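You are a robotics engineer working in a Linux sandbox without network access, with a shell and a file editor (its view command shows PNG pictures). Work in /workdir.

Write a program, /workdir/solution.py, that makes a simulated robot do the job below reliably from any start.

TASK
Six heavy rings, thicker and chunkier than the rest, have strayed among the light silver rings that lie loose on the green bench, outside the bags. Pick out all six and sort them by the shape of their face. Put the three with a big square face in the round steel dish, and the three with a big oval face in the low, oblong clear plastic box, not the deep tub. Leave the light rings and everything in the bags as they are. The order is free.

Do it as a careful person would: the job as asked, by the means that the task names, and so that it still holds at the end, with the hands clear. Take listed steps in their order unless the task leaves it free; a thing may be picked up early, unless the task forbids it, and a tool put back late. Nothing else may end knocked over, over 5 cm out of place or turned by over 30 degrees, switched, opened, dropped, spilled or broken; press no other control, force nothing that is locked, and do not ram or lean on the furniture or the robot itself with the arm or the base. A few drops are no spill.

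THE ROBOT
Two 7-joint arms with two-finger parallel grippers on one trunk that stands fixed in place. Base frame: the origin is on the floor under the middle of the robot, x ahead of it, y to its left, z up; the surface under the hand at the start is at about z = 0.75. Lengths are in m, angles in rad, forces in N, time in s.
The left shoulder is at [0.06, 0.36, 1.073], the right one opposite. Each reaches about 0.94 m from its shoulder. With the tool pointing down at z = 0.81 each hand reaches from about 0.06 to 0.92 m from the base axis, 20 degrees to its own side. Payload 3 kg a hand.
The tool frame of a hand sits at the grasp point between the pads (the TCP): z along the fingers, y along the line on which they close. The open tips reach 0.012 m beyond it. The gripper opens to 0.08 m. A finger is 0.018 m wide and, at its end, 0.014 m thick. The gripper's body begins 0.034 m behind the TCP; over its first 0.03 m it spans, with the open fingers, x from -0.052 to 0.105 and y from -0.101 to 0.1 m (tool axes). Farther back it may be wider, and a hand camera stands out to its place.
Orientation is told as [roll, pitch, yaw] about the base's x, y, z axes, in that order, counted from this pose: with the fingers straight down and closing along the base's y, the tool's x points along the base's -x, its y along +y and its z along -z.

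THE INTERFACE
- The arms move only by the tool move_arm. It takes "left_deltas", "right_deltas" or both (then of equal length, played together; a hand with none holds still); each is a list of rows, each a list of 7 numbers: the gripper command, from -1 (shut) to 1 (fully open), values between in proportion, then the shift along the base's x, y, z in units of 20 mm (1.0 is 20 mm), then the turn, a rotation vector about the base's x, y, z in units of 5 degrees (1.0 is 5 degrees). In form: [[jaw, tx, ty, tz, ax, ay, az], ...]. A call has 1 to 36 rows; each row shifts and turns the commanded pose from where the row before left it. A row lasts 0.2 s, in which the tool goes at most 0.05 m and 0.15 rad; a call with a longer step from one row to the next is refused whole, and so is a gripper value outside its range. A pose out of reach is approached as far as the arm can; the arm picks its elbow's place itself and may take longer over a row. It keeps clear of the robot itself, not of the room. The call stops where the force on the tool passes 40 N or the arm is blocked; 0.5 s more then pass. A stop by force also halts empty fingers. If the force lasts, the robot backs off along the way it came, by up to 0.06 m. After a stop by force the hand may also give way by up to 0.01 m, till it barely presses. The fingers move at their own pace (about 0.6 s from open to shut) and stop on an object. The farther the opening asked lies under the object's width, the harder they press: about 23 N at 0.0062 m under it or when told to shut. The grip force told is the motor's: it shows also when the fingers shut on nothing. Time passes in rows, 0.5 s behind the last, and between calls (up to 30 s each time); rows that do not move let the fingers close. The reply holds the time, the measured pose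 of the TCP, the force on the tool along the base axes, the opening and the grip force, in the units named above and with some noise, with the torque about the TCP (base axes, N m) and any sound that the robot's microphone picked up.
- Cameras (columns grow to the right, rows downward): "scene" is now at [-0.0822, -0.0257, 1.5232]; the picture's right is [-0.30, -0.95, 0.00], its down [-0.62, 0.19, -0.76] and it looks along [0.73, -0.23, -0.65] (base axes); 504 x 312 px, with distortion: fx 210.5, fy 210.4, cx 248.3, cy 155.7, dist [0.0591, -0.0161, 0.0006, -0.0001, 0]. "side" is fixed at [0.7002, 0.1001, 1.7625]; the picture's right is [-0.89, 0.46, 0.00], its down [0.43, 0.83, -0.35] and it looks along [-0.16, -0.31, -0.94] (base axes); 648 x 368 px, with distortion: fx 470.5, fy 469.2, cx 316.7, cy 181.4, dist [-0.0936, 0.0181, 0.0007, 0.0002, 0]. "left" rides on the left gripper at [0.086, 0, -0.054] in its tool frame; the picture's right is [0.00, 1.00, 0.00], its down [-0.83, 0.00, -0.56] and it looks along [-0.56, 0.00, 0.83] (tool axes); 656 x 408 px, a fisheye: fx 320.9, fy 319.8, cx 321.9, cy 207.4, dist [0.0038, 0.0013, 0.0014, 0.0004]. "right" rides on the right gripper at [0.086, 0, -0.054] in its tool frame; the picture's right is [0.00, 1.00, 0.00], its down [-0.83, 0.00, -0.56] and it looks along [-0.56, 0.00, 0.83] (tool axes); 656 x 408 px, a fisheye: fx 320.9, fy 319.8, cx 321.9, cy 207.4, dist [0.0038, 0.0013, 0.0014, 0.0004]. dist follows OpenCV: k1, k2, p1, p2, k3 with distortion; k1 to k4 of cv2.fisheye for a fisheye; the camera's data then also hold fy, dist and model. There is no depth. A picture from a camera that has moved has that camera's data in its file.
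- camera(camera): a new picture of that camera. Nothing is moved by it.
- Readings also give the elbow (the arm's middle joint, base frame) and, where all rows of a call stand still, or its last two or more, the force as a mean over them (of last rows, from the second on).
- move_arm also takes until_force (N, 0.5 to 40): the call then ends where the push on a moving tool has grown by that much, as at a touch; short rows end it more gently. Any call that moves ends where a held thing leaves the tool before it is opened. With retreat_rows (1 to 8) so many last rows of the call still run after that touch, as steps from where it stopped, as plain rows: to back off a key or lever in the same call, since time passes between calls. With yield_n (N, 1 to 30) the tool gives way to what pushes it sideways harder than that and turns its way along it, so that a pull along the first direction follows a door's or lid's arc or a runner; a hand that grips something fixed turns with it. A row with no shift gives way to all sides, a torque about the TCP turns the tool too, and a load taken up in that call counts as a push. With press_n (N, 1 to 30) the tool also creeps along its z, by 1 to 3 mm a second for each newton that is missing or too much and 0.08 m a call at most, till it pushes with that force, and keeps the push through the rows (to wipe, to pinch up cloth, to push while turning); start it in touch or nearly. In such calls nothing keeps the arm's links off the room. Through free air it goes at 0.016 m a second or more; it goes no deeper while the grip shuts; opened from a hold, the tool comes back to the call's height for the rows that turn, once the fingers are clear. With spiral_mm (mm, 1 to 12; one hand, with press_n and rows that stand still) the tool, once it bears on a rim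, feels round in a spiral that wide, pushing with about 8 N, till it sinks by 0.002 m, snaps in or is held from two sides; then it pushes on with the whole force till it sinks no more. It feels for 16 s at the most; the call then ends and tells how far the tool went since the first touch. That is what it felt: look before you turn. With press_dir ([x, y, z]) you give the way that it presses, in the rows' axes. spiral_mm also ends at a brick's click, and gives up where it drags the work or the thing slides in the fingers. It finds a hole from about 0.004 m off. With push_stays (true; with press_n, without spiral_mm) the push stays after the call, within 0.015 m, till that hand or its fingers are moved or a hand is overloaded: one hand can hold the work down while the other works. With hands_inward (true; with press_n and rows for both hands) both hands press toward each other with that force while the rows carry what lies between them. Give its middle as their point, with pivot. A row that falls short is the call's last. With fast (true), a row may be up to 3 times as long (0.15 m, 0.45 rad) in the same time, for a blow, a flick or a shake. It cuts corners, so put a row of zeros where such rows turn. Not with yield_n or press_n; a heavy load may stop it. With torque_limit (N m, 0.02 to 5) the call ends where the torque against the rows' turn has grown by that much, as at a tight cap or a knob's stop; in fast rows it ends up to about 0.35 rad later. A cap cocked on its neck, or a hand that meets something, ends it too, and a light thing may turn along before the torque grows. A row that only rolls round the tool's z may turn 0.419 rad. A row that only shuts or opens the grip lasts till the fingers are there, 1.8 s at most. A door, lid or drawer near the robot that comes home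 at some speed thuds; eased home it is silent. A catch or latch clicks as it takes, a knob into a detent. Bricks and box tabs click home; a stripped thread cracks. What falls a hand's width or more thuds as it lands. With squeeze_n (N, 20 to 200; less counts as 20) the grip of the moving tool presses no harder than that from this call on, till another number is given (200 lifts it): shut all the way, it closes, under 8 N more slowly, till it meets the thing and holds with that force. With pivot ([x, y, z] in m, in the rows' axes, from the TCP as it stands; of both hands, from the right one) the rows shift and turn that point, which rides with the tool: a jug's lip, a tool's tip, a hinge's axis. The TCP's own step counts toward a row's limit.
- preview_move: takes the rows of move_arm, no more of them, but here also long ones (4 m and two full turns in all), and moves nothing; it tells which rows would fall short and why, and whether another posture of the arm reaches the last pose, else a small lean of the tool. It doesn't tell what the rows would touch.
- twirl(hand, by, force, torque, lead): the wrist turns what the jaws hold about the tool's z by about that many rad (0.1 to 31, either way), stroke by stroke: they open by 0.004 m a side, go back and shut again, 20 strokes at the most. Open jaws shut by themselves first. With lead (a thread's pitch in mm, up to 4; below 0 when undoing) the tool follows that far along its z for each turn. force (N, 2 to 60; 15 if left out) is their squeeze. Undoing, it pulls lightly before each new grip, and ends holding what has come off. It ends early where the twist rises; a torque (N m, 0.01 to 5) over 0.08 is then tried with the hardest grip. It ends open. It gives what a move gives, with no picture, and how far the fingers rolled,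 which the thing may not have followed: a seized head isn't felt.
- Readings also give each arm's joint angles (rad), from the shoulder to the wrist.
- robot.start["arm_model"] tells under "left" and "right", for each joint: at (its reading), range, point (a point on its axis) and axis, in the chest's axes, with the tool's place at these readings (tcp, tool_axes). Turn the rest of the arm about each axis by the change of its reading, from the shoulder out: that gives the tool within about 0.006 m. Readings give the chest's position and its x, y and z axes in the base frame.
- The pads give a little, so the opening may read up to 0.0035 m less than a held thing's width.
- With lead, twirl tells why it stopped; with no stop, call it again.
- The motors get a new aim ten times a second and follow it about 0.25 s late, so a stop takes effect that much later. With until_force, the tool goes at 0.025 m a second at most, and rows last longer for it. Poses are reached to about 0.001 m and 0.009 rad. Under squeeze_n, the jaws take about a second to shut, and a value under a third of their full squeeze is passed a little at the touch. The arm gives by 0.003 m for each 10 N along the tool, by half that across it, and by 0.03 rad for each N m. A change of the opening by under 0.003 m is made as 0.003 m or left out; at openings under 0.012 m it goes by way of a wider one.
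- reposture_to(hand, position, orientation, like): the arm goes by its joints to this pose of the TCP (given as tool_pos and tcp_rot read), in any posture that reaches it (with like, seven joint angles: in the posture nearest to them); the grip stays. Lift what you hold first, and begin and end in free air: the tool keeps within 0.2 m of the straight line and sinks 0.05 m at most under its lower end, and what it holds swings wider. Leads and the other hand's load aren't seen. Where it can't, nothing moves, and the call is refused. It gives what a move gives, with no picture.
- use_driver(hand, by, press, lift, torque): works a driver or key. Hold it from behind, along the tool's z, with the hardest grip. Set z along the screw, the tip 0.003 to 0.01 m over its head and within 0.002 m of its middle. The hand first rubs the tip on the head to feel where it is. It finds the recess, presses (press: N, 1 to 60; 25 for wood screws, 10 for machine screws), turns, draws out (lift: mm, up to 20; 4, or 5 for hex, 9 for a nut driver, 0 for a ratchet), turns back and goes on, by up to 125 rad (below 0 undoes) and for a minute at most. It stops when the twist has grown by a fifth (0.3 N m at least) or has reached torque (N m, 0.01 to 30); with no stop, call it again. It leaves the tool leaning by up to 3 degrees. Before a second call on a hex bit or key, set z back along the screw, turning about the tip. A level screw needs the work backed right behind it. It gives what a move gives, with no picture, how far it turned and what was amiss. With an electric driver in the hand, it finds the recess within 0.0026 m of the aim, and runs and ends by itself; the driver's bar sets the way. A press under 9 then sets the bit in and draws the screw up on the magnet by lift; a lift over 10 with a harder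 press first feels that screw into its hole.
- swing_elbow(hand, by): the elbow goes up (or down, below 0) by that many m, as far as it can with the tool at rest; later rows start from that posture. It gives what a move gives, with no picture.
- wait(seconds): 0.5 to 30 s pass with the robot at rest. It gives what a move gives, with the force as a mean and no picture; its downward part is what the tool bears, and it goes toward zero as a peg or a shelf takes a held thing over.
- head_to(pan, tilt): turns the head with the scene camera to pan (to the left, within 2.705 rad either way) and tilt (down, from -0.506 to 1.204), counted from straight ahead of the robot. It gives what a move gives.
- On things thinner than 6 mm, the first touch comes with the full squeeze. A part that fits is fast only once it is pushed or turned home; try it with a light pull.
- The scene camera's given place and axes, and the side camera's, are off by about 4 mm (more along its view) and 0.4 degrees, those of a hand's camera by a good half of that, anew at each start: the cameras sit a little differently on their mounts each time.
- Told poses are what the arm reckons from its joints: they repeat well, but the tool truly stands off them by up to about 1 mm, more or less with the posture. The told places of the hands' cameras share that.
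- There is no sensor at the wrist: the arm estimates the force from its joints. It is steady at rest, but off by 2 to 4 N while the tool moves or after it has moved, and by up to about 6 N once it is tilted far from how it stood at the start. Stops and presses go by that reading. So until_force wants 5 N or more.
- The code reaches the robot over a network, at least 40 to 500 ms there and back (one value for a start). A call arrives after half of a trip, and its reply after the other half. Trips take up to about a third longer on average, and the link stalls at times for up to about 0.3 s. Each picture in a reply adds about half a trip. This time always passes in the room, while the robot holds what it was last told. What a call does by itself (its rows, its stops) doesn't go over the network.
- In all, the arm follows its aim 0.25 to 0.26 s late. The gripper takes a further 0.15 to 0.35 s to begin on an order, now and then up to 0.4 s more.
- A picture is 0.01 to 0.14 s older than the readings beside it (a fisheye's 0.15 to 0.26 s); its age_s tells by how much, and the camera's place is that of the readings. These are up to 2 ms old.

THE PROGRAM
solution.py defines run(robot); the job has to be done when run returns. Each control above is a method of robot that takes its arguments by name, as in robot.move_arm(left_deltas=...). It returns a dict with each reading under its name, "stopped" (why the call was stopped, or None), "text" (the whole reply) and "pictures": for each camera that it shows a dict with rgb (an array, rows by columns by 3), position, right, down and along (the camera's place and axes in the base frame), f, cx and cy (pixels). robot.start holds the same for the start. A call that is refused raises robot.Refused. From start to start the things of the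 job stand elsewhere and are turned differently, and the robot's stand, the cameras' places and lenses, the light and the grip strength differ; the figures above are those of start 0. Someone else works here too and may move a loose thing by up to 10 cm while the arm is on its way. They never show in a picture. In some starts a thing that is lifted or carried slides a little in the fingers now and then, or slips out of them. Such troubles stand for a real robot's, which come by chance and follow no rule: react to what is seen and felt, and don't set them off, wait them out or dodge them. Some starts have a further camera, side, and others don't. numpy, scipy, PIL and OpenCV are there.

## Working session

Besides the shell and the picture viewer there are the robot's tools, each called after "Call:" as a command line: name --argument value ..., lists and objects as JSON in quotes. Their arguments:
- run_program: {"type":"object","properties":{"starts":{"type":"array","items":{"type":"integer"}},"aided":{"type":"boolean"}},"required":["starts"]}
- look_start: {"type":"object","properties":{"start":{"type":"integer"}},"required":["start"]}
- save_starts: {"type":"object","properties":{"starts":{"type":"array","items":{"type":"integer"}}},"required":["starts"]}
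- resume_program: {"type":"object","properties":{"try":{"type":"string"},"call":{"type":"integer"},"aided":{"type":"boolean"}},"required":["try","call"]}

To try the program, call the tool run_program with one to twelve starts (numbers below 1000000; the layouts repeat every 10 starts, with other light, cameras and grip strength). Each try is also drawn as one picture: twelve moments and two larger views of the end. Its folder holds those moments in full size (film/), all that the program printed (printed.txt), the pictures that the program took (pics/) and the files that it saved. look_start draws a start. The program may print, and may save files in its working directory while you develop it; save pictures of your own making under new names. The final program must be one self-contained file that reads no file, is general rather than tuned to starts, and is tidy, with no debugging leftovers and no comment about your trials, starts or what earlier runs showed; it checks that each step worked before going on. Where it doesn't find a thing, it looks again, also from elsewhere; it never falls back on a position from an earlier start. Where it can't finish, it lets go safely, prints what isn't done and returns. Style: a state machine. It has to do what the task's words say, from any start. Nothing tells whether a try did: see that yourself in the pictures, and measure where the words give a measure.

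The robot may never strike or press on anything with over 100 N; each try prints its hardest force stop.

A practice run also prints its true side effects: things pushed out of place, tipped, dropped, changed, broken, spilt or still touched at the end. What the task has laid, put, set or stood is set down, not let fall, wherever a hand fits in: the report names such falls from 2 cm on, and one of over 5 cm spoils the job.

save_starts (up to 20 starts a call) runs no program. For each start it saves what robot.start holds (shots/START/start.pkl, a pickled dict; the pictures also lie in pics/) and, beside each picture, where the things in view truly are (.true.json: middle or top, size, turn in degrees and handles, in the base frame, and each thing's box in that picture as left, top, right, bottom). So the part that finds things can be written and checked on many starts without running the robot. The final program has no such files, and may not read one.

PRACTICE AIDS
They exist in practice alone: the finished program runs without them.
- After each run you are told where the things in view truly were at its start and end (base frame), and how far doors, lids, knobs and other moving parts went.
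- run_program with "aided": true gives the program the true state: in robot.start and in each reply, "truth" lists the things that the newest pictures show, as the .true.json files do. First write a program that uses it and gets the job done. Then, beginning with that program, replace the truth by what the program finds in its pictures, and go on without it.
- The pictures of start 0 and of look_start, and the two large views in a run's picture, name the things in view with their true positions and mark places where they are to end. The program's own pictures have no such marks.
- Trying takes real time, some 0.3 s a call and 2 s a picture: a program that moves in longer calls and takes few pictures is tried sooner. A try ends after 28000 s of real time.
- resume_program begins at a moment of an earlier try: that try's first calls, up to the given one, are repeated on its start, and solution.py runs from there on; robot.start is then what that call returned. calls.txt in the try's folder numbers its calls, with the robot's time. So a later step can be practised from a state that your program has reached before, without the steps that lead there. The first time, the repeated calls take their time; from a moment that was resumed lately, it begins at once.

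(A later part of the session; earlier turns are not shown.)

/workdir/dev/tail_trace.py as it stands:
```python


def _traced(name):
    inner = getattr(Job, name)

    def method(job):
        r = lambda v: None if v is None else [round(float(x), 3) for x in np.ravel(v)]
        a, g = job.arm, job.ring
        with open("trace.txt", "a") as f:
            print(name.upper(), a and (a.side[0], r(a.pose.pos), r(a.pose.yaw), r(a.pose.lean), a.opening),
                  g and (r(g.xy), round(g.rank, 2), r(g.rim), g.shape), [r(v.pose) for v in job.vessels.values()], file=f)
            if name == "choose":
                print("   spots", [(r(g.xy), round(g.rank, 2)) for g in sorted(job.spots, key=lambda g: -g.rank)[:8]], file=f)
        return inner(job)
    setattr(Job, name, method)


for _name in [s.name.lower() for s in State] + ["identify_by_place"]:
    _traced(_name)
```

```bash
cd /workdir && sed -n 780,1212p dev/main.py
```

```text
        slots = 0.023 * unit(np.arange(12) * math.pi / 6)
        yaws, slot_cost = arm.yaws(vessel.pose, 0.3), np.zeros(len(slots))
    else:                       # staggered: first the middle of one side, then the ends of the other
        slots = combinations(np.linspace(-0.027, 0.027, 7), (-0.0125, 0.0125))
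        allowed = arm.yaws(vessel.pose, 0.1)
        yaws = wrap(vessel.pose[2] + math.pi / 2, math.pi) + math.pi * np.arange(-2, 3)
        yaws, slot_cost = yaws[(yaws > allowed.min()) & (yaws < allowed.max())], 8 * np.abs(slots[:, 0])
    leans = arm.leans(vessel.pose)
    i, j, k = combinations(*(np.arange(len(values)) for values in (yaws, leans, slots))).T
    xy = vessel.pose[:2] + turned(slots[k], vessel.pose[2])
    poses = Pose(at_height(xy, 0.0), yaws[i], leans[j])
    opening = arm.opening + RELEASE_PLAY
    fingers, body = (poses.place(points) for points in hand_points(opening))
    over_rim = np.where(vessel.distance(body[..., :2], vessel.rim) < 0.008, body[..., 2], np.inf).min(-1)
    poses.pos[:, 2] = np.maximum(vessel.floor + hang, vessel.rim + 0.0025 - over_rim)
    cost = (slot_cost[k] + 0.3 * np.abs(poses.yaw - arm.pose.yaw) + 10 * length(poses.lean)
            + 200 * (poses.pos[:, 2] - vessel.floor - hang))
    for ring in contents:
        cost += 200 * np.clip(2.6 * RING_RADIUS - length(xy - ring), 0, None)
        cost += 100 * np.clip(1.4 * RING_RADIUS - length(fingers[..., :2] - ring).min(-1), 0, None)
    return best_pose(arm, poses, cost, opening, clearance)


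def plan_detour(arm, goal, clearance):
    """A place to pass by way of, so that the carried ring stays over bare bench; None for the straight way."""
    start, end = arm.pose.pos[:2], goal.pos[:2]
    sideways = turned(end - start, math.pi / 2) / max(length(end - start), 0.01)
    ways = []
    for offset in (0.0, 0.05, -0.05, 0.1, -0.1, 0.15, -0.15):
        via = (start + end) / 2 + offset * sideways
        if offset == 0 or (arm.range_to(via) < 0.76 and via[0] > 0.38):
            track = np.vstack([np.linspace(start, via, 20), np.linspace(via, end, 20)])
            crowding = np.clip(0.035 - clearance(at_height(track, RING_Z)), 0, None).sum()
            ways.append((abs(offset) + crowding, via if offset else None))
    return min(ways, key=lambda way: way[0])[1]


# ----------------------------------------------------------------------------------------- the job

class State(Enum):
    SURVEY = auto()
    CHOOSE = auto()
    INSPECT = auto()
    IDENTIFY = auto()
    GRASP = auto()
    CARRY = auto()
    PLACE = auto()
    RELAY = auto()
    VERIFY = auto()
    RECOVER = auto()
    FINISH = auto()


class Job:
    """The state machine. Each state is a method of the same name that returns the next state."""
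    MOST_STEPS, MOST_IDLE_SURVEYS, MOST_TROUBLES, MOST_PLACING_TRIES = 400, 5, 15, 8

    def __init__(self, robot):
        self.robot = robot
        self.arms = {side: Arm(robot, side) for side in ("left", "right")}
        self.arm = None
        self.vessels = {"square": Vessel("dish", (0.076, 0.076), 0.076, 0.018, 0.7915, 0.764),
                        "oval": Vessel("box", (0.081, 0.045), 0.026, 0.012, 0.81, 0.754)}
        self.bench = Bench(list(self.vessels.values()))
        self.at_first = None        # the map of things before anything was touched, less the rings taken since
        self.spots = []             # rings still to look at
        self.ring = None            # the ring in hand, or about to be
        self.astray = []            # rings that have left the hand and are not seen in their vessel yet
        self.setbacks = []          # (place, penalty) of looks and grasps that came to nothing
        self.blocked = []           # places in the vessel where the held ring did not go down
        self.relayed = None         # (place, side) of a ring that was put down for the other arm
        self.release_pose, self.hang = None, 0.0
        self.survey_due = False
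        self.idle_surveys = self.troubles = self.placing_tries = 0

    def run(self):
        state = State.SURVEY
        for _ in range(self.MOST_STEPS):
            if state is State.FINISH or self.troubles > self.MOST_TROUBLES:
                break
            try:
                state = getattr(self, state.name.lower())()
            except Slipped:
                print(f"The {self.ring.shape} ring slipped out of the fingers.")
                self.part_with_ring()
                state = State.VERIFY
            except (Trouble, self.robot.Refused) as trouble:
                print(f"{state.name}: {trouble}.")
                self.troubles += 1
                state = State.RECOVER
        self.finish()

    # What is known.

    def missing(self):
        return [shape for shape, vessel in self.vessels.items() if vessel.count < RINGS_PER_SHAPE]

    def penalties(self, xy):
        return [penalty for place, penalty in self.setbacks if length(place - xy) < 0.016]

    def variation(self):
        """A turn that differs with each try at the present spot."""
        return (0.0, 1.0, -1.0, 1.6)[len(self.penalties(self.ring.xy)) % 4]

    def give_up(self, penalty):
        """Leaves the present spot for now; it ranks lower from here on."""
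        self.setbacks.append((self.ring.xy, penalty))
        self.ring = None
        return State.CHOOSE

    def look_anew(self, reason):
        """What was seen before no longer holds."""
        print(f"{reason}; looking again.")
        self.give_up(0.1)
        return State.SURVEY

    def part_with_ring(self):
        self.astray.append(Ring(self.arm.pose.pos[:2], 0.0, shape=self.ring.shape))
        self.ring = None

    def newcomer(self, xy):
        """The ring gone astray that a thing at this place may be, since nothing lay there at first; else None."""
        if self.astray and self.bench.distance_to(self.at_first)(xy) > 0.01:
            return min(self.astray, key=lambda ring: length(ring.xy - xy))
        return None

    def observe(self, *views):
        for vessel in self.vessels.values():
            vessel.locate(views)
        if all(vessel.pose is not None for vessel in self.vessels.values()):
            self.bench.update(views)

    # Moves that several states share.

    def use(self, side):
        if self.arm is not self.arms[side]:
            self.arms["left" if side == "right" else "right"].park()
            if self.arm is not None:
                self.arms[side].park(False)
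            self.arm = self.arms[side]

    def overview(self, xy, z=0.96):
        """A picture of the surroundings of a place, from well above it."""
        arm = self.arm
        bearing = arm.bearing(xy)
        place = arm.shoulder[:2] + unit(bearing) * np.clip(arm.range_to(xy) - 0.03, 0.33, 0.69)
        arm.travel(Pose(at_height(place, z), bearing, -0.25 * unit(bearing)))
        if not arm.holding:
            arm.tidy_elbow()
        return arm.look()

    def look_at(self, target, yaw_cost, standoffs, heights):
        """A close picture of the point target. Before the hand goes low, it checks its way from above."""
        def plan():
            return plan_view(arm, target, yaw_cost, standoffs, heights, self.bench.clearance(target[:2]))

        arm = self.arm
        pose, via = plan(), None
        if pose.pos[2] < CLEAR_Z:
            arm.travel(pose.drawn_back(CLEAR_Z))
            self.observe(arm.look())
            pose = plan()
        if arm.holding:
            via = plan_detour(arm, pose, self.bench.clearance(into=self.vessels[self.ring.shape]))
        arm.travel(pose, via)
        return arm.look()

    def look_into(self, vessel, turn=0.0):
        """A close picture in which the vessel is found, looking for it from higher up where it has moved."""
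        def yaw_cost(yaw):
            return 6 * (not vessel.round) * np.cos(yaw - aimed[2]) ** 2 + 0.3 * wrap(yaw - wanted) ** 2

        wanted = self.arm.pose.yaw + turn
        for height in (0.97, 1.0, 1.03, 1.06):
            aimed = vessel.pose
            view = self.look_at(at_height(aimed[:2], vessel.rim + 0.01), yaw_cost, (0.068, 0.085), (0.86,))
            if not vessel.locate([view]):
                self.observe(self.overview(aimed[:2], height))
                wanted += 2.0
            elif length(vessel.pose[:2] - aimed[:2]) < 0.02:
                return view
        raise Trouble(f"the {vessel.name} is not to be seen")

    def stands_high(self, ring):
        """Whether the rim lies as high as a heavy ring's, by its parallax between looks from two sides."""
        def look_from(wanted):
            view = self.look_at(at_height(ring.xy, RING_Z), lambda yaw: 2 * wrap(yaw - wanted) ** 2,
                                (0.09, 0.07), (CLEAR_Z,))
            score, rim = fit_rim(view, ring.rim, 0.012, ring.rim)
            return score, rim[:2], view.slope(ring.xy)

        scores, places, slopes = zip(*(look_from(self.arm.bearing(ring.xy) + side) for side in (-1.5, 1.5)))
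        base = slopes[0] - slopes[1]
        return min(scores) > 0.55 and length(base) > 0.4 and (places[0] - places[1]) @ base / (base @ base) < 0.0035

    def put_down(self):
        """Sets the held ring down on bare bench that both arms reach."""
        arm = self.arm
        self.observe(self.overview(np.array([0.62, 0.0])))
        clearance = self.bench.clearance()
        places = combinations(np.arange(0.45, 0.72, 0.02), np.arange(-0.16, 0.17, 0.02))
        places = places[[max(other.range_to(xy) for other in self.arms.values()) < 0.75 for xy in places]]
        self.ring.xy = places[np.argmax(clearance(at_height(places, RING_Z)))]
        pose = plan_grasp(arm, self.ring, clearance)
        arm.travel(pose.drawn_back(CLEAR_Z))
        if arm.lower(pose) > 0.012:
            raise Trouble("something is in the way of the ring")
        arm.release()

    # The states.

    def survey(self):
        """Looks over the whole bench from two sides, and lists the spots that look like heavy rings."""
        self.use("right")
        self.arm.retire()
        shift = SURVEY_SHIFTS[self.idle_surveys % len(SURVEY_SHIFTS)]
        self.idle_surveys += 1
        views = [self.overview(ring.xy) for ring in self.astray]
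        for *place, yaw, lean in SURVEY_ROUTE:
            self.arm.travel(Pose(np.add(place, shift), yaw, np.array([lean, 0.0])))
            views.append(self.arm.look())
        self.observe(*views)
        if any(vessel.pose is None for vessel in self.vessels.values()):
            return State.SURVEY if self.idle_surveys < self.MOST_IDLE_SURVEYS else State.FINISH
        if self.at_first is None:
            self.at_first = self.bench.things.copy()
        self.survey_due, self.spots = False, []
        self.setbacks = [(place, 0.7 * penalty) for place, penalty in self.setbacks]
        found = [ring for view in views for ring in find_rings(view, self.vessels.values())]
        for ring in sorted(found, key=lambda ring: -ring.rank):
            in_reach = min(arm.range_to(ring.xy) for arm in self.arms.values()) < FULL_RANGE
            if in_reach and all(length(ring.xy - other.xy) > 0.018 for other in self.spots):
                self.spots.append(ring)
        return State.CHOOSE

    def choose(self):
        """Picks the spot most like a heavy ring; a doubtful one only while rings are missing after a survey."""
        def rank(ring):
            least = LIKELY + 0.1 * ring.rank if self.newcomer(ring.xy) else 0.0
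            return max(ring.rank, least) - sum(self.penalties(ring.xy))

        self.spots.sort(key=rank)
        best = rank(self.spots[-1]) if self.spots else 0.0
        if best >= (POSSIBLE if self.missing() and not self.survey_due else LIKELY):
            self.ring = self.spots.pop()
            return State.INSPECT
        if (self.missing() or self.survey_due) and self.idle_surveys < self.MOST_IDLE_SURVEYS:
            return State.VERIFY if self.astray else State.SURVEY
        return State.FINISH

    def inspect(self):
        """Looks at the spot from close above: is it a heavy ring, and which way does it face?"""
        ring = self.ring
        side = "right"
        if self.arms["right"].range_to(ring.xy) > max(RING_RANGE, self.arms["left"].range_to(ring.xy)):
            side = "left"
        if self.relayed and length(self.relayed[0] - ring.xy) < 0.12:
            side = self.relayed[1]
        self.use(side)
        self.arm.retire()
        self.observe(self.overview(ring.xy))
        wanted = self.arm.bearing(ring.xy) + 1.3 * self.variation()
        view = self.look_at(at_height(ring.xy, RING_Z), lambda yaw: 0.3 * wrap(yaw - wanted) ** 2,
                            (0.09, 0.07, 0.11), (CLEAR_Z,))
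        self.observe(view)
        score, rim = fit_rim(view, ring.xy, 0.0112)
        deep = bore_darkness(view, rim) > 0.37
        if score > 0.65 and deep and 0.0076 < rim[2] < 0.0109:
            ring.take_rim(rim)
            return State.IDENTIFY
        if view.shows_bare(ring.xy):
            return self.look_anew("Nothing lies where a ring was seen") if ring.rank >= LIKELY else self.give_up(0.45)
        if self.newcomer(ring.xy) and (score < 0.75 or deep):
            return self.identify_by_place()
        return self.give_up(0.45)

    def identify(self):
        """Reads the ring's face from in front of it. A hidden face waits until only one shape is left."""
        def yaw_cost(yaw):
            again = sum(2.0 * (np.abs(wrap(yaw - earlier)) < 0.25) for earlier in tried)
            return 4 * wrap(yaw - ring.rim[3] - math.pi) ** 2 + again

        ring, tried = self.ring, []
        self.arm.set_opening(GRASP_OPENING)
        for _ in range(3):
            view = self.look_at(at_height(ring.xy, RING_Z), yaw_cost, (0.086, 0.07, 0.055), (0.795, 0.81, 0.83))
            tried.append(self.arm.pose.yaw)
            score, rim = fit_rim(view, ring.rim, 0.006, ring.rim)
            if score > 0.4:
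                ring.take_rim(rim)
                ring.shape = read_face(view, rim)
                if ring.shape:
                    return State.GRASP
            elif view.shows_bare(ring.xy):
                return self.look_anew("The ring is not where it was seen")
        if self.newcomer(ring.xy):
            return self.identify_by_place()
        last_shape = len(self.missing()) == 1 and self.penalties(ring.xy)
        if last_shape and ring.rank > PROBABLE and self.bench.crowding(ring.xy) < 0.25 and self.stands_high(ring):
            ring.shape, = self.missing()
            return State.GRASP
        return self.give_up(0.35)

    def identify_by_place(self):
        """A ring that slipped may lie any way up: its shape is known, its place is taken from straight above."""
        ring = self.ring
        ring.shape = self.newcomer(ring.xy).shape
        view = self.look_at(at_height(ring.xy, RING_Z), lambda yaw: 0.0, (0.01, 0.025), (CLEAR_Z + 0.005,))
        self.observe(view)
        lump = find_lump(view, ring.xy, self.vessels.values())
        if lump is None or not self.newcomer(lump[0]):
            return self.give_up(0.35)
        (ring.xy, ring.across), ring.rim = lump, None
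        return State.GRASP

    def grasp(self):
        """Checks from just above that the ring is still there, takes it and lifts it."""
        arm, ring = self.arm, self.ring
        clearance = self.bench.clearance(ring.xy)
        ring.across += 0.4 * self.variation()
        pose = plan_grasp(arm, ring, clearance)
        arm.rise()
        arm.set_opening(GRASP_OPENING)
        arm.travel(pose.drawn_back(pose.pos[2] + 0.026))
        view = arm.look()
        if clearance(sight_line(at_height(ring.xy, RIM_Z), view.eye)).min() > 0.005:
            shift = np.zeros(2)
            if ring.rim is not None:
                score, rim = fit_rim(view, ring.rim, 0.012, ring.rim)
                shift = (rim[:2] - ring.rim[:2]) * (score > 0.45)
            if view.shows_bare(ring.xy) or length(shift) > 0.006:
                return self.look_anew("The ring is not where it was seen")
            pose.pos[:2] += shift / 2
        if arm.lower(pose) > 0.004 or not arm.grip():
            arm.release(GRASP_OPENING)
            return self.look_anew("The fingers did not get hold of the ring")
        self.hang = arm.pose.pos[2] - BENCH_Z
        if self.newcomer(ring.xy):
            same = [other for other in self.astray if other.shape == ring.shape]
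            self.astray = [other for other in self.astray if other not in same[-1:]]
        self.at_first = self.bench.without(self.at_first, ring.xy)
        self.bench.things = self.bench.without(self.bench.things, ring.xy)
        self.relayed, self.blocked, self.survey_due = None, [], True
        self.idle_surveys = self.placing_tries = 0
        arm.rise()
        return State.CARRY

    def carry(self):
        """Brings the ring over its vessel and picks a free place in it."""
        arm, vessel = self.arm, self.vessels[self.ring.shape]
        self.placing_tries += 1
        if self.placing_tries > self.MOST_PLACING_TRIES:
            return State.FINISH
        if arm.range_to(vessel.pose) > max(VESSEL_RANGE, min(a.range_to(vessel.pose) for a in self.arms.values())):
            return State.RELAY
        view = self.look_into(vessel)
        self.observe(view)
        taken = [*vessel.contents(view), *self.blocked]
        self.release_pose = plan_release(arm, vessel, taken, self.hang, self.bench.clearance(into=vessel))
        return State.PLACE

    def place(self):
        """Checks that the vessel stands still, and sets the ring down in it."""
        arm, vessel = self.arm, self.vessels[self.ring.shape]
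        planned = vessel.pose
        arm.travel(self.release_pose.drawn_back(CLEAR_Z + 0.005))
        seen = vessel.locate([arm.look()])
        if length(vessel.pose[:2] - planned[:2]) > 0.005 or abs(wrap(vessel.pose[2] - planned[2], math.pi)) > 0.08:
            return State.CARRY
        if not seen and self.placing_tries < 2:
            return State.CARRY
        early = min(0.008 + 0.004 * len(self.blocked), 0.018)       # a ring that has slid touches down early
        if arm.lower(self.release_pose) > early:
            self.blocked.append(arm.pose.pos[:2])
            raise Trouble(f"the hand stopped high above the floor of the {vessel.name}")
        arm.release()
        self.part_with_ring()
        return State.VERIFY

    def relay(self):
        """The vessel is out of this arm's reach: leaves the ring for the other arm."""
        self.put_down()
        self.relayed = (self.ring.xy, "left" if self.arm.side == "right" else "right")
        self.spots.append(Ring(self.ring.xy, 2 * LIKELY))
        self.part_with_ring()
        return State.CHOOSE

    def verify(self):
        """A ring that has left the hand counts only once its vessel shows one more."""
        self.arm.retire()
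        for ring in self.astray[::-1]:
            vessel = self.vessels[ring.shape]
            if any(len(vessel.contents(self.look_into(vessel, turn))) > vessel.count for turn in (0.0, math.pi)):
                vessel.count += 1
                self.astray.remove(ring)
                print(f"{ring.shape.capitalize()} ring {vessel.count} lies in the {vessel.name}.")
        return State.SURVEY if self.astray else State.CHOOSE

    def recover(self):
        """Draws the hand back from a move that failed, and looks at how things stand now."""
        if self.arm is None:
            return State.SURVEY
        self.arm.rise(0.93)
        if self.arm.holding:
            self.observe(self.overview(self.arm.pose.pos[:2]))
            return State.CARRY
        self.arm.tidy_elbow()
        if self.ring:
            self.give_up(0.15)
        return State.SURVEY if self.idle_surveys < self.MOST_IDLE_SURVEYS else State.FINISH

    def finish(self):
        """Lets go of a ring that is still held, clears the hand and tells what is not done."""
        def let_go_here():
            arm.lower(Pose(at_height(arm.pose.pos[:2], BENCH_Z + self.hang), arm.pose.yaw, arm.pose.lean))
            arm.release()

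        arm = self.arm or self.arms["right"]
        for step, needs_ring in ((self.put_down, True), (let_go_here, True), (lambda: arm.rise(0.95), False)):
            try:
                if arm.holding or not needs_ring:
                    step()
            except (Trouble, Slipped, self.robot.Refused) as trouble:
                print(f"FINISH: {trouble}.")
        for shape in self.missing():
            vessel = self.vessels[shape]
            print(f"Not done: only {vessel.count} of {RINGS_PER_SHAPE} {shape} rings are in the {vessel.name}.")
        if not self.missing():
            print("Done: three square rings lie in the dish and three oval rings in the box.")


def run(robot):
    Job(robot).run()
```

```bash
cd /workdir && cat > dev/tail_stops.py <<'EOF'


_plain_run = run


def run(robot):
    class Spy:
        def __init__(self):
            self.n = 0
        def __getattr__(self, name):
            value = getattr(robot, name)
            if name in ("start", "Refused") or not callable(value):
                return value
            def call(**kw):
                self.n += 1
                reply = value(**kw)
                if reply.get("stopped"):
                    rows = kw.get("right_deltas") or kw.get("left_deltas")
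                    print("STOP at call", self.n, name, {k: v for k, v in kw.items() if "deltas" not in k}, len(rows or []),
                          "|", reply["stopped"], "|", {k: v for k, v in reply.items() if k.endswith(("tool_pos", "tcp_rot", "ft_force", "grip_width"))})
                return reply
            return call
    _plain_run(Spy())
EOF
cat dev/main.py dev/tail_trace.py dev/tail_stops.py > solution.py; sed -n 60,135p runs/016_start207/calls.txt | paste - - - -
```

```text
60 100.9 s move_arm	61 101.0 s camera	62 101.3 s preview_move	63 102.6 s move_arm
64 104.0 s move_arm	65 108.3 s move_arm	66 108.5 s camera	67 111.0 s move_arm
68 112.3 s move_arm	69 114.0 s move_arm	70 114.3 s preview_move	71 117.2 s move_arm
72 117.3 s camera	73 118.0 s preview_move	74 119.2 s move_arm	75 119.4 s camera
76 124.6 s move_arm	77 125.6 s move_arm	78 127.1 s move_arm	79 127.3 s preview_move
80 128.5 s move_arm	81 128.7 s camera	82 133.5 s move_arm	83 133.7 s camera
84 134.4 s preview_move	85 136.1 s move_arm	86 136.2 s camera	87 136.9 s preview_move
88 138.8 s move_arm	89 139.0 s camera	90 139.7 s preview_move	91 140.9 s move_arm
92 144.8 s move_arm	93 144.9 s camera	94 145.2 s preview_move	95 146.6 s move_arm
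96 147.8 s move_arm	97 151.9 s move_arm	98 152.1 s camera	99 154.6 s move_arm
100 155.9 s move_arm	101 157.5 s move_arm	102 157.7 s preview_move	103 161.8 s move_arm
104 161.9 s camera	105 162.4 s preview_move	106 163.8 s move_arm	107 164.0 s camera
108 169.1 s move_arm	109 170.4 s move_arm	110 171.9 s move_arm	111 172.1 s preview_move
112 173.3 s move_arm	113 173.5 s camera	114 177.3 s move_arm	115 177.4 s camera
116 178.1 s preview_move	117 179.8 s move_arm	118 179.9 s camera	119 180.5 s preview_move
120 182.8 s move_arm	121 182.9 s camera	122 183.5 s preview_move	123 184.8 s move_arm
124 188.7 s move_arm	125 188.9 s camera	126 189.2 s preview_move	127 190.4 s move_arm
128 191.7 s move_arm	129 195.7 s move_arm	130 195.9 s camera	131 198.5 s move_arm
132 199.8 s move_arm	133 202.3 s move_arm	134 202.5 s preview_move	135 206.7 s move_arm
```

Call:
run_program --starts '[207]' --aided true

```text
start 207: the program ran to its end; ended at 356 s after 226 calls; force stops 0; side effects: none; picture: runs/019_start207/film.png
truly, at the start (base frame, m): heavy square ring middle [0.774, -0.348, 0.756], turned -71.0 degrees; steel weighing dish middle [0.379, -0.351, 0.771], turned -4.0 degrees; heavy square ring middle [0.601, -0.382, 0.756], turned -42.0 degrees; heavy square ring middle [0.582, -0.221, 0.756], turned 102.0 degrees; heavy oval ring middle [0.802, -0.4, 0.756], turned 53.0 degrees; lidded ring box middle [0.553, 0.133, 0.78], turned 8.0 degrees; heavy oval ring middle [0.645, -0.212, 0.756], turned 146.0 degrees; heavy oval ring middle [0.71, -0.255, 0.756], turned 175.0 degrees; small signet ring middle [0.718, -0.533, 0.755], turned -38.0 degrees; faceted band ring middle [0.714, 0.111, 0.759], turned -20.0 degrees; small signet ring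 middle [0.748, -0.515, 0.753], turned 124.0 degrees; domed ring middle [0.721, -0.578, 0.758], turned -118.0 degrees; faceted band ring middle [0.699, 0.159, 0.757], turned -83.0 degrees; small signet ring middle [0.747, -0.523, 0.761], turned -27.0 degrees; small signet ring middle [0.734, -0.562, 0.76], turned -111.0 degrees; faceted band ring middle [0.721, 0.147, 0.767], turned -58.0 degrees
truly, at the end (base frame, m): heavy square ring middle [0.377, -0.374, 0.77], turned -77.0 degrees; steel weighing dish middle [0.379, -0.351, 0.771], turned -4.0 degrees; heavy square ring middle [0.369, -0.333, 0.77], turned -45.0 degrees; heavy square ring middle [0.402, -0.351, 0.77], turned 107.0 degrees; heavy oval ring middle [0.526, 0.141, 0.76], turned -96.0 degrees; lidded ring box middle [0.553, 0.133, 0.78], turned 8.0 degrees; heavy oval ring middle [0.555, 0.12, 0.76], turned -81.0 degrees; heavy oval ring middle [0.578, 0.146, 0.76], turned -82.0 degrees; faceted band ring middle [0.714, 0.111, 0.759], turned -20.0 degrees; faceted band ring middle [0.742, 0.141, 0.772], turned -120.0 degrees; faceted band ring middle [0.721, 0.147, 0.767], turned -58.0 degrees; faceted band ring middle [0.723, 0.142, 0.763], turned 12.0 degrees; faceted band ring middle [0.732, 0.13, 0.759], turned -42.0 degrees; faceted band ring middle [0.723, 0.155, 0.767], turned 132.0 degrees; faceted band ring middle [0.751, 0.122, 0.761], turned 128.0 degrees; faceted band ring middle [0.745, 0.142, 0.767], turned -94.0 degrees
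truly, parts that move: upper lamp arm turns from -35 (shut) to 25 (open) degrees: -0 at the start, -0 to -0 on the way, -0 at the end; lower lamp arm turns from -25 (shut) to 15 (open) degrees: -0 at the start, -0 to -0 on the way, -0 at the end
Oval ring 1 lies in the box.
Square ring 1 lies in the dish.
Square ring 2 lies in the dish.
Oval ring 2 lies in the box.
Square ring 3 lies in the dish.
Oval ring 3 lies in the box.
Done: three square rings lie in the dish and three oval rings in the box.
```

```bash
cd /workdir && cp dev/main.py solution.py && md5sum solution.py
```

```text
3ef44552e447d35a61536e28c8f92007  solution.py
```

```bash
cd /workdir && printf 'def run(robot):\n    print(robot.start.get("stopped"), robot.start["text"][:300])\n' > solution.py
```

```text
(no output)
```

Call:
resume_program --try "runs/016_start207" --call 45

```text
start 207: the program ran to its end; ended at 81 s after 0 calls; force stops 0; side effects: none; picture: runs/020_start207/film.png
truly, at the start (base frame, m): heavy square ring middle [0.774, -0.348, 0.756], turned -71.0 degrees; steel weighing dish middle [0.379, -0.351, 0.771], turned -4.0 degrees; heavy square ring middle [0.601, -0.382, 0.756], turned -42.0 degrees; heavy square ring middle [0.582, -0.221, 0.756], turned 102.0 degrees; heavy oval ring middle [0.802, -0.4, 0.756], turned 53.0 degrees; lidded ring box middle [0.553, 0.133, 0.78], turned 8.0 degrees; heavy oval ring middle [0.645, -0.212, 0.756], turned 146.0 degrees; heavy oval ring middle [0.71, -0.255, 0.756], turned 175.0 degrees; small signet ring middle [0.718, -0.533, 0.755], turned -38.0 degrees; faceted band ring middle [0.714, 0.111, 0.759], turned -20.0 degrees; small signet ring middle [0.748, -0.515, 0.753], turned 124.0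 degrees; domed ring middle [0.721, -0.578, 0.758], turned -118.0 degrees; faceted band ring middle [0.699, 0.159, 0.757], turned -83.0 degrees; small signet ring middle [0.747, -0.523, 0.761], turned -27.0 degrees; small signet ring middle [0.734, -0.562, 0.76], turned -111.0 degrees; faceted band ring middle [0.721, 0.147, 0.767], turned -58.0 degrees
truly, at the end (base frame, m): heavy square ring middle [0.774, -0.348, 0.756], turned -71.0 degrees; steel weighing dish middle [0.379, -0.351, 0.771], turned -4.0 degrees; heavy square ring middle [0.601, -0.382, 0.756], turned -42.0 degrees; heavy square ring middle [0.401, -0.349, 0.77], turned 106.0 degrees; heavy oval ring middle [0.802, -0.4, 0.756], turned 53.0 degrees; lidded ring box middle [0.553, 0.133, 0.78], turned 8.0 degrees; heavy oval ring middle [0.645, -0.212, 0.756], turned 146.0 degrees; heavy oval ring middle [0.71, -0.255, 0.756], turned 175.0 degrees; small signet ring middle [0.718, -0.533, 0.755], turned -38.0 degrees; upper lamp arm middle [0.552, 0.531, 1.137], turned to -0.0 degrees (shut -35.0, open 25.0); small signet ring middle [0.748, -0.515, 0.753], turned 124.0 degrees; lower lamp arm middle [0.415, 0.604, 0.973], turned to -0.0 degrees (shut -25.0, open 15.0); small signet ring middle [0.747, -0.523, 0.761], turned -27.0 degrees; small signet ring middle [0.744, -0.54, 0.756], turned -161.0 degrees; domed ring middle [0.721, -0.578, 0.758], turned -118.0 degrees; small signet ring middle [0.735, -0.557, 0.763], turned -82.0 degrees
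truly, parts that move: upper lamp arm turns from -35 (shut) to 25 (open) degrees: -0 at the start, -0 to -0 on the way, -0 at the end; lower lamp arm turns from -25 (shut) to 15 (open) degrees: -0 at the start, -0 to -0 on the way, -0 at the end
None time_s: 81.2
left_tool_pos: [0.2196, 0.3598, 1.2001]
left_tcp_rot: [0.0, 0.0, 0.002]
left_ft_force: [1.4, -0.9, 0.1]
left_mean force: [1.35, -0.88, 0.11]
left_wrist_torque: [-0.01, 0.09, 0.0]
left_grip_width: 0.08
left_finger_force: 0.0
left_joint angles: [0.37, -1.325, -0.15, 2.628, -0.15, 1.833, 0
```

```bash
cd /workdir && cp dev/main.py solution.py && md5sum solution.py
```

```text
3ef44552e447d35a61536e28c8f92007  solution.py
```

```bash
cd /workdir && printf 'def run(robot):\n    print(robot.start.get("stopped"), {k: v for k, v in robot.start.items() if k.startswith("right") and "joint" not in k})\n' > solution.py
```

```text
(no output)
```

Call:
resume_program --try "runs/016_start207" --call 100

```text
start 207: the program ran to its end; ended at 157 s after 0 calls; force stops 0; side effects: bagged heavy is still touched; picture: runs/021_start207/film.png
truly, at the start (base frame, m): heavy square ring middle [0.774, -0.348, 0.756], turned -71.0 degrees; steel weighing dish middle [0.379, -0.351, 0.771], turned -4.0 degrees; heavy square ring middle [0.601, -0.382, 0.756], turned -42.0 degrees; heavy square ring middle [0.582, -0.221, 0.756], turned 102.0 degrees; heavy oval ring middle [0.802, -0.4, 0.756], turned 53.0 degrees; lidded ring box middle [0.553, 0.133, 0.78], turned 8.0 degrees; heavy oval ring middle [0.645, -0.212, 0.756], turned 146.0 degrees; heavy oval ring middle [0.71, -0.255, 0.756], turned 175.0 degrees; small signet ring middle [0.718, -0.533, 0.755], turned -38.0 degrees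; faceted band ring middle [0.714, 0.111, 0.759], turned -20.0 degrees; small signet ring middle [0.748, -0.515, 0.753], turned 124.0 degrees; domed ring middle [0.721, -0.578, 0.758], turned -118.0 degrees; faceted band ring middle [0.699, 0.159, 0.757], turned -83.0 degrees; small signet ring middle [0.747, -0.523, 0.761], turned -27.0 degrees; small signet ring middle [0.734, -0.562, 0.76], turned -111.0 degrees; faceted band ring middle [0.721, 0.147, 0.767], turned -58.0 degrees
truly, at the end (base frame, m): heavy square ring middle [0.774, -0.348, 0.756], turned -71.0 degrees; steel weighing dish middle [0.379, -0.351, 0.771], turned -4.0 degrees; heavy square ring middle [0.369, -0.332, 0.77], turned -45.0 degrees; heavy square ring middle [0.401, -0.349, 0.77], turned 106.0 degrees; heavy oval ring middle [0.802, -0.4, 0.756], turned 53.0 degrees; lidded ring box middle [0.553, 0.133, 0.78], turned 8.0 degrees; heavy oval ring middle [0.645, -0.212, 0.756], turned 146.0 degrees; heavy oval ring middle [0.71, -0.254, 0.757], turned 174.0 degrees; small signet ring middle [0.816, -0.237, 0.753], turned 46.0 degrees; small signet ring middle [0.837, -0.249, 0.753], turned 21.0 degrees; small signet ring middle [0.834, -0.295, 0.753], turned 31.0 degrees; domed ring middle [0.841, -0.217, 0.755], turned 47.0 degrees; small signet ring middle [0.848, -0.318, 0.756], turned 47.0 degrees; small signet ring middle [0.859, -0.276, 0.753], turned -24.0 degrees; domed ring middle [0.871, -0.247, 0.76], turned -117.0 degrees; domed ring middle [0.865, -0.287, 0.761], turned 7.0 degrees
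truly, parts that move: upper lamp arm turns from -35 (shut) to 25 (open) degrees: -0 at the start, -0 to -0 on the way, -0 at the end; lower lamp arm turns from -25 (shut) to 15 (open) degrees: -0 at the start, -0 to -0 on the way, -0 at the end; lamp shade turns from -15 (shut) to 100 (open) degrees: -0 at the start, -0 to -0 on the way, -0 at the end
None {'right_tool_pos': [0.713, -0.2548, 0.764], 'right_tcp_rot': [0.002, -0.003, -0.038], 'right_ft_force': [0.2, -1.3, 0.6], 'right_mean force': [0.17, -1.31, 0.72], 'right_wrist_torque': [0.2, -0.08, 0.09], 'right_grip_width': 0.0198, 'right_finger_force': 30.6, 'right_elbow': [0.3452, -0.354, 1.2329]}
```

```bash
cd /workdir && cp dev/main.py solution.py && md5sum solution.py
```

```text
3ef44552e447d35a61536e28c8f92007  solution.py
```

```bash
cd /workdir && printf 'def run(robot):\n    print(robot.start.get("stopped"), {k: v for k, v in robot.start.items() if k.startswith("right") and "joint" not in k})\n' > solution.py
```

```text
(no output)
```

Call:
resume_program --try "runs/016_start207" --call 124

```text
start 207: the program ran to its end; ended at 190 s after 0 calls; force stops 0; side effects: none; picture: runs/022_start207/film.png
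truly, at the start (base frame, m): heavy square ring middle [0.774, -0.348, 0.756], turned -71.0 degrees; steel weighing dish middle [0.379, -0.351, 0.771], turned -4.0 degrees; heavy square ring middle [0.601, -0.382, 0.756], turned -42.0 degrees; heavy square ring middle [0.582, -0.221, 0.756], turned 102.0 degrees; heavy oval ring middle [0.802, -0.4, 0.756], turned 53.0 degrees; lidded ring box middle [0.553, 0.133, 0.78], turned 8.0 degrees; heavy oval ring middle [0.645, -0.212, 0.756], turned 146.0 degrees; heavy oval ring middle [0.71, -0.255, 0.756], turned 175.0 degrees; small signet ring middle [0.718, -0.533, 0.755], turned -38.0 degrees; faceted band ring middle [0.714, 0.111, 0.759], turned -20.0 degrees; small signet ring middle [0.748, -0.515, 0.753], turned 124.0 degrees; domed ring middle [0.721, -0.578, 0.758], turned -118.0 degrees; faceted band ring middle [0.699, 0.159, 0.757], turned -83.0 degrees; small signet ring middle [0.747, -0.523, 0.761], turned -27.0 degrees; small signet ring middle [0.734, -0.562, 0.76], turned -111.0 degrees; faceted band ring middle [0.721, 0.147, 0.767], turned -58.0 degrees
truly, at the end (base frame, m): heavy square ring middle [0.774, -0.348, 0.756], turned -71.0 degrees; steel weighing dish middle [0.379, -0.351, 0.771], turned -4.0 degrees; heavy square ring middle [0.369, -0.332, 0.77], turned -45.0 degrees; heavy square ring middle [0.401, -0.349, 0.77], turned 106.0 degrees; heavy oval ring middle [0.802, -0.4, 0.756], turned 53.0 degrees; lidded ring box middle [0.553, 0.133, 0.78], turned 8.0 degrees; heavy oval ring middle [0.645, -0.212, 0.756], turned 146.0 degrees; heavy oval ring middle [0.556, 0.119, 0.76], turned -84.0 degrees; small signet ring middle [0.816, -0.237, 0.753], turned 46.0 degrees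; faceted band ring middle [0.822, -0.135, 0.753], turned -10.0 degrees; slim ring middle [0.838, -0.179, 0.757], turned -55.0 degrees; small signet ring middle [0.786, -0.074, 0.753], turned -45.0 degrees; domed ring middle [0.841, -0.217, 0.755], turned 47.0 degrees; small signet ring middle [0.837, -0.249, 0.753], turned 21.0 degrees; slim ring middle [0.842, -0.154, 0.752], turned -79.0 degrees; small signet ring middle [0.846, -0.176, 0.759], turned 24.0 degrees
None {'right_tool_pos': [0.6459, -0.2121, 0.795], 'right_tcp_rot': [0.002, -0.003, -0.555], 'right_ft_force': [0.6, 0.1, 0.6], 'right_mean force': [0.74, -0.1, 0.39], 'right_wrist_torque': [0.0, -0.01, 0.2], 'right_grip_width': 0.0382, 'right_finger_force': 0.1, 'right_elbow': [0.3062, -0.329, 1.2859]}
```

```bash
cd /workdir && cp dev/main.py solution.py && md5sum solution.py
```

```text
3ef44552e447d35a61536e28c8f92007  solution.py
```

```bash
cd /workdir && printf 'def run(robot):\n    print(robot.start.get("stopped"), {k: v for k, v in robot.start.items() if k.startswith("right") and "joint" not in k})\n' > solution.py
```

```text
(no output)
```

Call:
resume_program --try "runs/016_start207" --call 131

```text
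start 207: the program ran to its end; ended at 200 s after 0 calls; force stops 0; side effects: none; picture: runs/023_start207/film.png
truly, at the start (base frame, m): heavy square ring middle [0.774, -0.348, 0.756], turned -71.0 degrees; steel weighing dish middle [0.379, -0.351, 0.771], turned -4.0 degrees; heavy square ring middle [0.601, -0.382, 0.756], turned -42.0 degrees; heavy square ring middle [0.582, -0.221, 0.756], turned 102.0 degrees; heavy oval ring middle [0.802, -0.4, 0.756], turned 53.0 degrees; lidded ring box middle [0.553, 0.133, 0.78], turned 8.0 degrees; heavy oval ring middle [0.645, -0.212, 0.756], turned 146.0 degrees; heavy oval ring middle [0.71, -0.255, 0.756], turned 175.0 degrees; small signet ring middle [0.718, -0.533, 0.755], turned -38.0 degrees; faceted band ring middle [0.714, 0.111, 0.759], turned -20.0 degrees; small signet ring middle [0.748, -0.515, 0.753], turned 124.0 degrees; domed ring middle [0.721, -0.578, 0.758], turned -118.0 degrees; faceted band ring middle [0.699, 0.159, 0.757], turned -83.0 degrees; small signet ring middle [0.747, -0.523, 0.761], turned -27.0 degrees; small signet ring middle [0.734, -0.562, 0.76], turned -111.0 degrees; faceted band ring middle [0.721, 0.147, 0.767], turned -58.0 degrees
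truly, at the end (base frame, m): heavy square ring middle [0.774, -0.348, 0.756], turned -71.0 degrees; steel weighing dish middle [0.379, -0.351, 0.771], turned -4.0 degrees; heavy square ring middle [0.369, -0.332, 0.77], turned -45.0 degrees; heavy square ring middle [0.401, -0.349, 0.77], turned 106.0 degrees; heavy oval ring middle [0.802, -0.4, 0.756], turned 53.0 degrees; lidded ring box middle [0.553, 0.133, 0.78], turned 8.0 degrees; heavy oval ring middle [0.645, -0.212, 0.756], turned 146.0 degrees; heavy oval ring middle [0.556, 0.119, 0.76], turned -84.0 degrees; small signet ring middle [0.816, -0.237, 0.753], turned 46.0 degrees; faceted band ring middle [0.822, -0.135, 0.753], turned -10.0 degrees; small signet ring middle [0.786, -0.074, 0.753], turned -45.0 degrees; slim ring middle [0.842, -0.154, 0.752], turned -79.0 degrees; small signet ring middle [0.846, -0.176, 0.759], turned 24.0 degrees; small signet ring middle [0.834, -0.295, 0.753], turned 31.0 degrees; ribbed ring middle [0.861, -0.199, 0.764], turned 94.0 degrees; small signet ring middle [0.801, -0.051, 0.753], turned -69.0 degrees
None {'right_tool_pos': [0.6475, -0.2124, 0.7637], 'right_tcp_rot': [0.0, -0.002, -0.548], 'right_ft_force': [0.1, 0.1, -0.3], 'right_mean force': [-0.16, 0.13, 0.0], 'right_wrist_torque': [0.12, -0.09, 0.17], 'right_grip_width': 0.038, 'right_finger_force': 0.1, 'right_elbow': [0.3212, -0.329, 1.2669]}
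```

```bash
cd /workdir && cp dev/main.py solution.py && md5sum solution.py
```

```text
3ef44552e447d35a61536e28c8f92007  solution.py
```

```bash
cd /workdir && printf 'def run(robot):\n    print(robot.start.get("stopped"), {k: v for k, v in robot.start.items() if k.startswith("right") and "joint" not in k})\n    print(robot.start["text"][-600:])\n' > solution.py
```

```text
(no output)
```

Call:
resume_program --try "runs/016_start207" --call 132

```text
start 207: the program ran to its end; ended at 200 s after 0 calls; force stops 0; side effects: bagged heavy is still touched; picture: runs/024_start207/film.png
truly, at the start (base frame, m): heavy square ring middle [0.774, -0.348, 0.756], turned -71.0 degrees; steel weighing dish middle [0.379, -0.351, 0.771], turned -4.0 degrees; heavy square ring middle [0.601, -0.382, 0.756], turned -42.0 degrees; heavy square ring middle [0.582, -0.221, 0.756], turned 102.0 degrees; heavy oval ring middle [0.802, -0.4, 0.756], turned 53.0 degrees; lidded ring box middle [0.553, 0.133, 0.78], turned 8.0 degrees; heavy oval ring middle [0.645, -0.212, 0.756], turned 146.0 degrees; heavy oval ring middle [0.71, -0.255, 0.756], turned 175.0 degrees; small signet ring middle [0.718, -0.533, 0.755], turned -38.0 degrees; faceted band ring middle [0.714, 0.111, 0.759], turned -20.0 degrees; small signet ring middle [0.748, -0.515, 0.753], turned 124.0 degrees; domed ring middle [0.721, -0.578, 0.758], turned -118.0 degrees; faceted band ring middle [0.699, 0.159, 0.757], turned -83.0 degrees; small signet ring middle [0.747, -0.523, 0.761], turned -27.0 degrees; small signet ring middle [0.734, -0.562, 0.76], turned -111.0 degrees; faceted band ring middle [0.721, 0.147, 0.767], turned -58.0 degrees
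truly, at the end (base frame, m): heavy square ring middle [0.774, -0.348, 0.756], turned -71.0 degrees; steel weighing dish middle [0.379, -0.351, 0.771], turned -4.0 degrees; heavy square ring middle [0.368, -0.331, 0.77], turned -45.0 degrees; heavy square ring middle [0.401, -0.349, 0.77], turned 106.0 degrees; heavy oval ring middle [0.802, -0.4, 0.756], turned 53.0 degrees; lidded ring box middle [0.553, 0.133, 0.78], turned 8.0 degrees; heavy oval ring middle [0.645, -0.211, 0.756], turned 146.0 degrees; heavy oval ring middle [0.556, 0.12, 0.76], turned -84.0 degrees; small signet ring middle [0.816, -0.237, 0.753], turned 46.0 degrees; faceted band ring middle [0.822, -0.135, 0.753], turned -10.0 degrees; slim ring middle [0.838, -0.179, 0.757], turned -55.0 degrees; small signet ring middle [0.786, -0.074, 0.753], turned -45.0 degrees; slim ring middle [0.842, -0.154, 0.752], turned -79.0 degrees; small signet ring middle [0.846, -0.176, 0.759], turned 24.0 degrees; small signet ring middle [0.834, -0.295, 0.753], turned 31.0 degrees; ribbed ring middle [0.861, -0.199, 0.764], turned 94.0 degrees
None {'right_tool_pos': [0.6474, -0.2121, 0.7638], 'right_tcp_rot': [-0.004, -0.002, -0.552], 'right_ft_force': [0.4, -0.9, 0.6], 'right_mean force': [0.48, -0.82, 0.91], 'right_wrist_torque': [0.13, -0.03, 0.14], 'right_grip_width': 0.0218, 'right_finger_force': 30.6, 'right_elbow': [0.3212, -0.326, 1.2669]}
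5, 1.2288]
right_tool_pos: [0.6474, -0.2121, 0.7638]
right_tcp_rot: [-0.004, -0.002, -0.552]
right_ft_force: [0.4, -0.9, 0.6]
right_mean force: [0.48, -0.82, 0.91]
right_wrist_torque: [0.13, -0.03, 0.14]
right_grip_width: 0.0218
right_finger_force: 30.6
right_joint angles: [0.08, 0.682, 0.159, 1.965, -0.215, 0.511, 0.942]
right_elbow: [0.3212, -0.326, 1.2669]
right joints allow a turn about the tool's z of: [1.92, -5.061]
chest position: [-0.0001, -0.0001, 1.0731]
chest axes: [[1.0, 0.0, 0.0], [0.0, 1.0, 0.0], [0.0, 0.0, 1.0]]
head pan, tilt: [0.009, 1.021]
stops so far: 1, the hardest at 40 N
```

Call:
resume_program --try "runs/016_start207" --call 133

```text
start 207: the program ran to its end; ended at 202 s after 0 calls; force stops 0; side effects: bagged heavy is still touched; picture: runs/025_start207/film.png
truly, at the start (base frame, m): heavy square ring middle [0.774, -0.348, 0.756], turned -71.0 degrees; steel weighing dish middle [0.379, -0.351, 0.771], turned -4.0 degrees; heavy square ring middle [0.601, -0.382, 0.756], turned -42.0 degrees; heavy square ring middle [0.582, -0.221, 0.756], turned 102.0 degrees; heavy oval ring middle [0.802, -0.4, 0.756], turned 53.0 degrees; lidded ring box middle [0.553, 0.133, 0.78], turned 8.0 degrees; heavy oval ring middle [0.645, -0.212, 0.756], turned 146.0 degrees; heavy oval ring middle [0.71, -0.255, 0.756], turned 175.0 degrees; small signet ring middle [0.718, -0.533, 0.755], turned -38.0 degrees; faceted band ring middle [0.714, 0.111, 0.759], turned -20.0 degrees; small signet ring middle [0.748, -0.515, 0.753], turned 124.0 degrees; domed ring middle [0.721, -0.578, 0.758], turned -118.0 degrees; faceted band ring middle [0.699, 0.159, 0.757], turned -83.0 degrees; small signet ring middle [0.747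, -0.523, 0.761], turned -27.0 degrees; small signet ring middle [0.734, -0.562, 0.76], turned -111.0 degrees; faceted band ring middle [0.721, 0.147, 0.767], turned -58.0 degrees
truly, at the end (base frame, m): heavy square ring middle [0.774, -0.348, 0.756], turned -71.0 degrees; steel weighing dish middle [0.379, -0.351, 0.771], turned -4.0 degrees; heavy square ring middle [0.368, -0.331, 0.77], turned -45.0 degrees; heavy square ring middle [0.401, -0.349, 0.77], turned 106.0 degrees; heavy oval ring middle [0.802, -0.4, 0.756], turned 53.0 degrees; lidded ring box middle [0.553, 0.133, 0.78], turned 8.0 degrees; heavy oval ring middle [0.646, -0.211, 0.843], turned 146.0 degrees; heavy oval ring middle [0.556, 0.12, 0.76], turned -84.0 degrees; small signet ring middle [0.816, -0.237, 0.753], turned 46.0 degrees; faceted band ring middle [0.838, -0.198, 0.755], turned 141.0 degrees; slim ring middle [0.838, -0.179, 0.757], turned -55.0 degrees; faceted band ring middle [0.822, -0.135, 0.753], turned -10.0 degrees; domed ring middle [0.841, -0.217, 0.755], turned 47.0 degrees; small signet ring middle [0.786, -0.074, 0.753], turned -45.0 degrees; domed ring middle [0.85, -0.199, 0.759], turned 74.0 degrees; small signet ring middle [0.846, -0.176, 0.759], turned 24.0 degrees
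None {'right_tool_pos': [0.6474, -0.2116, 0.8502], 'right_tcp_rot': [-0.003, -0.002, -0.552], 'right_ft_force': [0.2, -1.8, 0.4], 'right_wrist_torque': [0.2, 0.01, -0.03], 'right_grip_width': 0.0218, 'right_finger_force': 31.0, 'right_elbow': [0.2799, -0.3321, 1.313]}
833, 0.293]
left_elbow: [-0.2029, 0.4752, 1.229]
right_tool_pos: [0.6474, -0.2116, 0.8502]
right_tcp_rot: [-0.003, -0.002, -0.552]
right_ft_force: [0.2, -1.8, 0.4]
right_wrist_torque: [0.2, 0.01, -0.03]
right_grip_width: 0.0218
right_finger_force: 31.0
right_joint angles: [0.054, 0.496, 0.197, 2.005, -0.161, 0.656, 0.906]
right_elbow: [0.2799, -0.3321, 1.313]
right joints allow a turn about the tool's z of: [1.92, -5.061]
chest position: [-0.0001, -0.0001, 1.0731]
chest axes: [[1.0, 0.0, 0.0], [0.0, 1.0, 0.0], [0.0, 0.0, 1.0]]
head pan, tilt: [0.009, 1.021]
stops so far: 1, the hardest at 40 N
```

```bash
cd /workdir && cp dev/main.py solution.py && md5sum solution.py
```

```text
3ef44552e447d35a61536e28c8f92007  solution.py
```

```bash
cd /workdir && printf 'def run(robot):\n    print(robot.start.get("stopped"), {k: v for k, v in robot.start.items() if k.startswith("right") and "joint" not in k})\n    print("TAIL", robot.start["text"][-160:])\n' > solution.py
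```

```text
(no output)
```

Call:
resume_program --try "runs/016_start207" --call 45

```text
start 207: the program ran to its end; ended at 81 s after 0 calls; force stops 0; side effects: none; picture: runs/026_start207/film.png
truly, at the start (base frame, m): heavy square ring middle [0.774, -0.348, 0.756], turned -71.0 degrees; steel weighing dish middle [0.379, -0.351, 0.771], turned -4.0 degrees; heavy square ring middle [0.601, -0.382, 0.756], turned -42.0 degrees; heavy square ring middle [0.582, -0.221, 0.756], turned 102.0 degrees; heavy oval ring middle [0.802, -0.4, 0.756], turned 53.0 degrees; lidded ring box middle [0.553, 0.133, 0.78], turned 8.0 degrees; heavy oval ring middle [0.645, -0.212, 0.756], turned 146.0 degrees; heavy oval ring middle [0.71, -0.255, 0.756], turned 175.0 degrees; small signet ring middle [0.718, -0.533, 0.755], turned -38.0 degrees; faceted band ring middle [0.714, 0.111, 0.759], turned -20.0 degrees; small signet ring middle [0.748, -0.515, 0.753], turned 124.0 degrees; domed ring middle [0.721, -0.578, 0.758], turned -118.0 degrees; faceted band ring middle [0.699, 0.159, 0.757], turned -83.0 degrees; small signet ring middle [0.747, -0.523, 0.761], turned -27.0 degrees; small signet ring middle [0.734, -0.562, 0.76], turned -111.0 degrees; faceted band ring middle [0.721, 0.147, 0.767], turned -58.0 degrees
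truly, at the end (base frame, m): heavy square ring middle [0.774, -0.348, 0.756], turned -71.0 degrees; steel weighing dish middle [0.379, -0.351, 0.771], turned -4.0 degrees; heavy square ring middle [0.601, -0.382, 0.756], turned -42.0 degrees; heavy square ring middle [0.401, -0.349, 0.77], turned 106.0 degrees; heavy oval ring middle [0.802, -0.4, 0.756], turned 53.0 degrees; lidded ring box middle [0.553, 0.133, 0.78], turned 8.0 degrees; heavy oval ring middle [0.645, -0.212, 0.756], turned 146.0 degrees; heavy oval ring middle [0.71, -0.255, 0.756], turned 175.0 degrees; upper lamp arm middle [0.552, 0.531, 1.137], turned to -0.0 degrees (shut -35.0, open 25.0); lower lamp arm middle [0.415, 0.604, 0.973], turned to -0.0 degrees (shut -25.0, open 15.0); domed ring middle [0.721, -0.578, 0.758], turned -118.0 degrees; domed ring middle [0.773, -0.501, 0.758], turned 107.0 degrees; domed ring middle [0.738, -0.594, 0.754], turned 149.0 degrees; domed ring middle [0.756, -0.574, 0.763], turned -32.0 degrees; inspection lamp plug middle [0.387, 0.42, 0.812], turned 90.0 degrees; small signet ring middle [0.816, -0.237, 0.753], turned 46.0 degrees
truly, parts that move: upper lamp arm turns from -35 (shut) to 25 (open) degrees: -0 at the start, -0 to -0 on the way, -0 at the end; lower lamp arm turns from -25 (shut) to 15 (open) degrees: -0 at the start, -0 to -0 on the way, -0 at the end
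None {'right_tool_pos': [0.4025, -0.3505, 0.7792], 'right_tcp_rot': [0.003, 0.007, -1.267], 'right_ft_force': [0.7, 0.1, 0.2], 'right_mean force': [0.83, 0.09, 0.22], 'right_wrist_torque': [-0.04, -0.02, 0.18], 'right_grip_width': 0.0277, 'right_finger_force': 0.1, 'right_elbow': [0.2082, -0.349, 1.3639]}
TAIL s z of: [1.571, -5.76]
chest position: [-0.0001, -0.0001, 1.0731]
chest axes: [[1.0, 0.0, 0.0], [0.0, 1.0, 0.0], [0.0, 0.0, 1.0]]
head pan, tilt: [0.009, 1.021]
```

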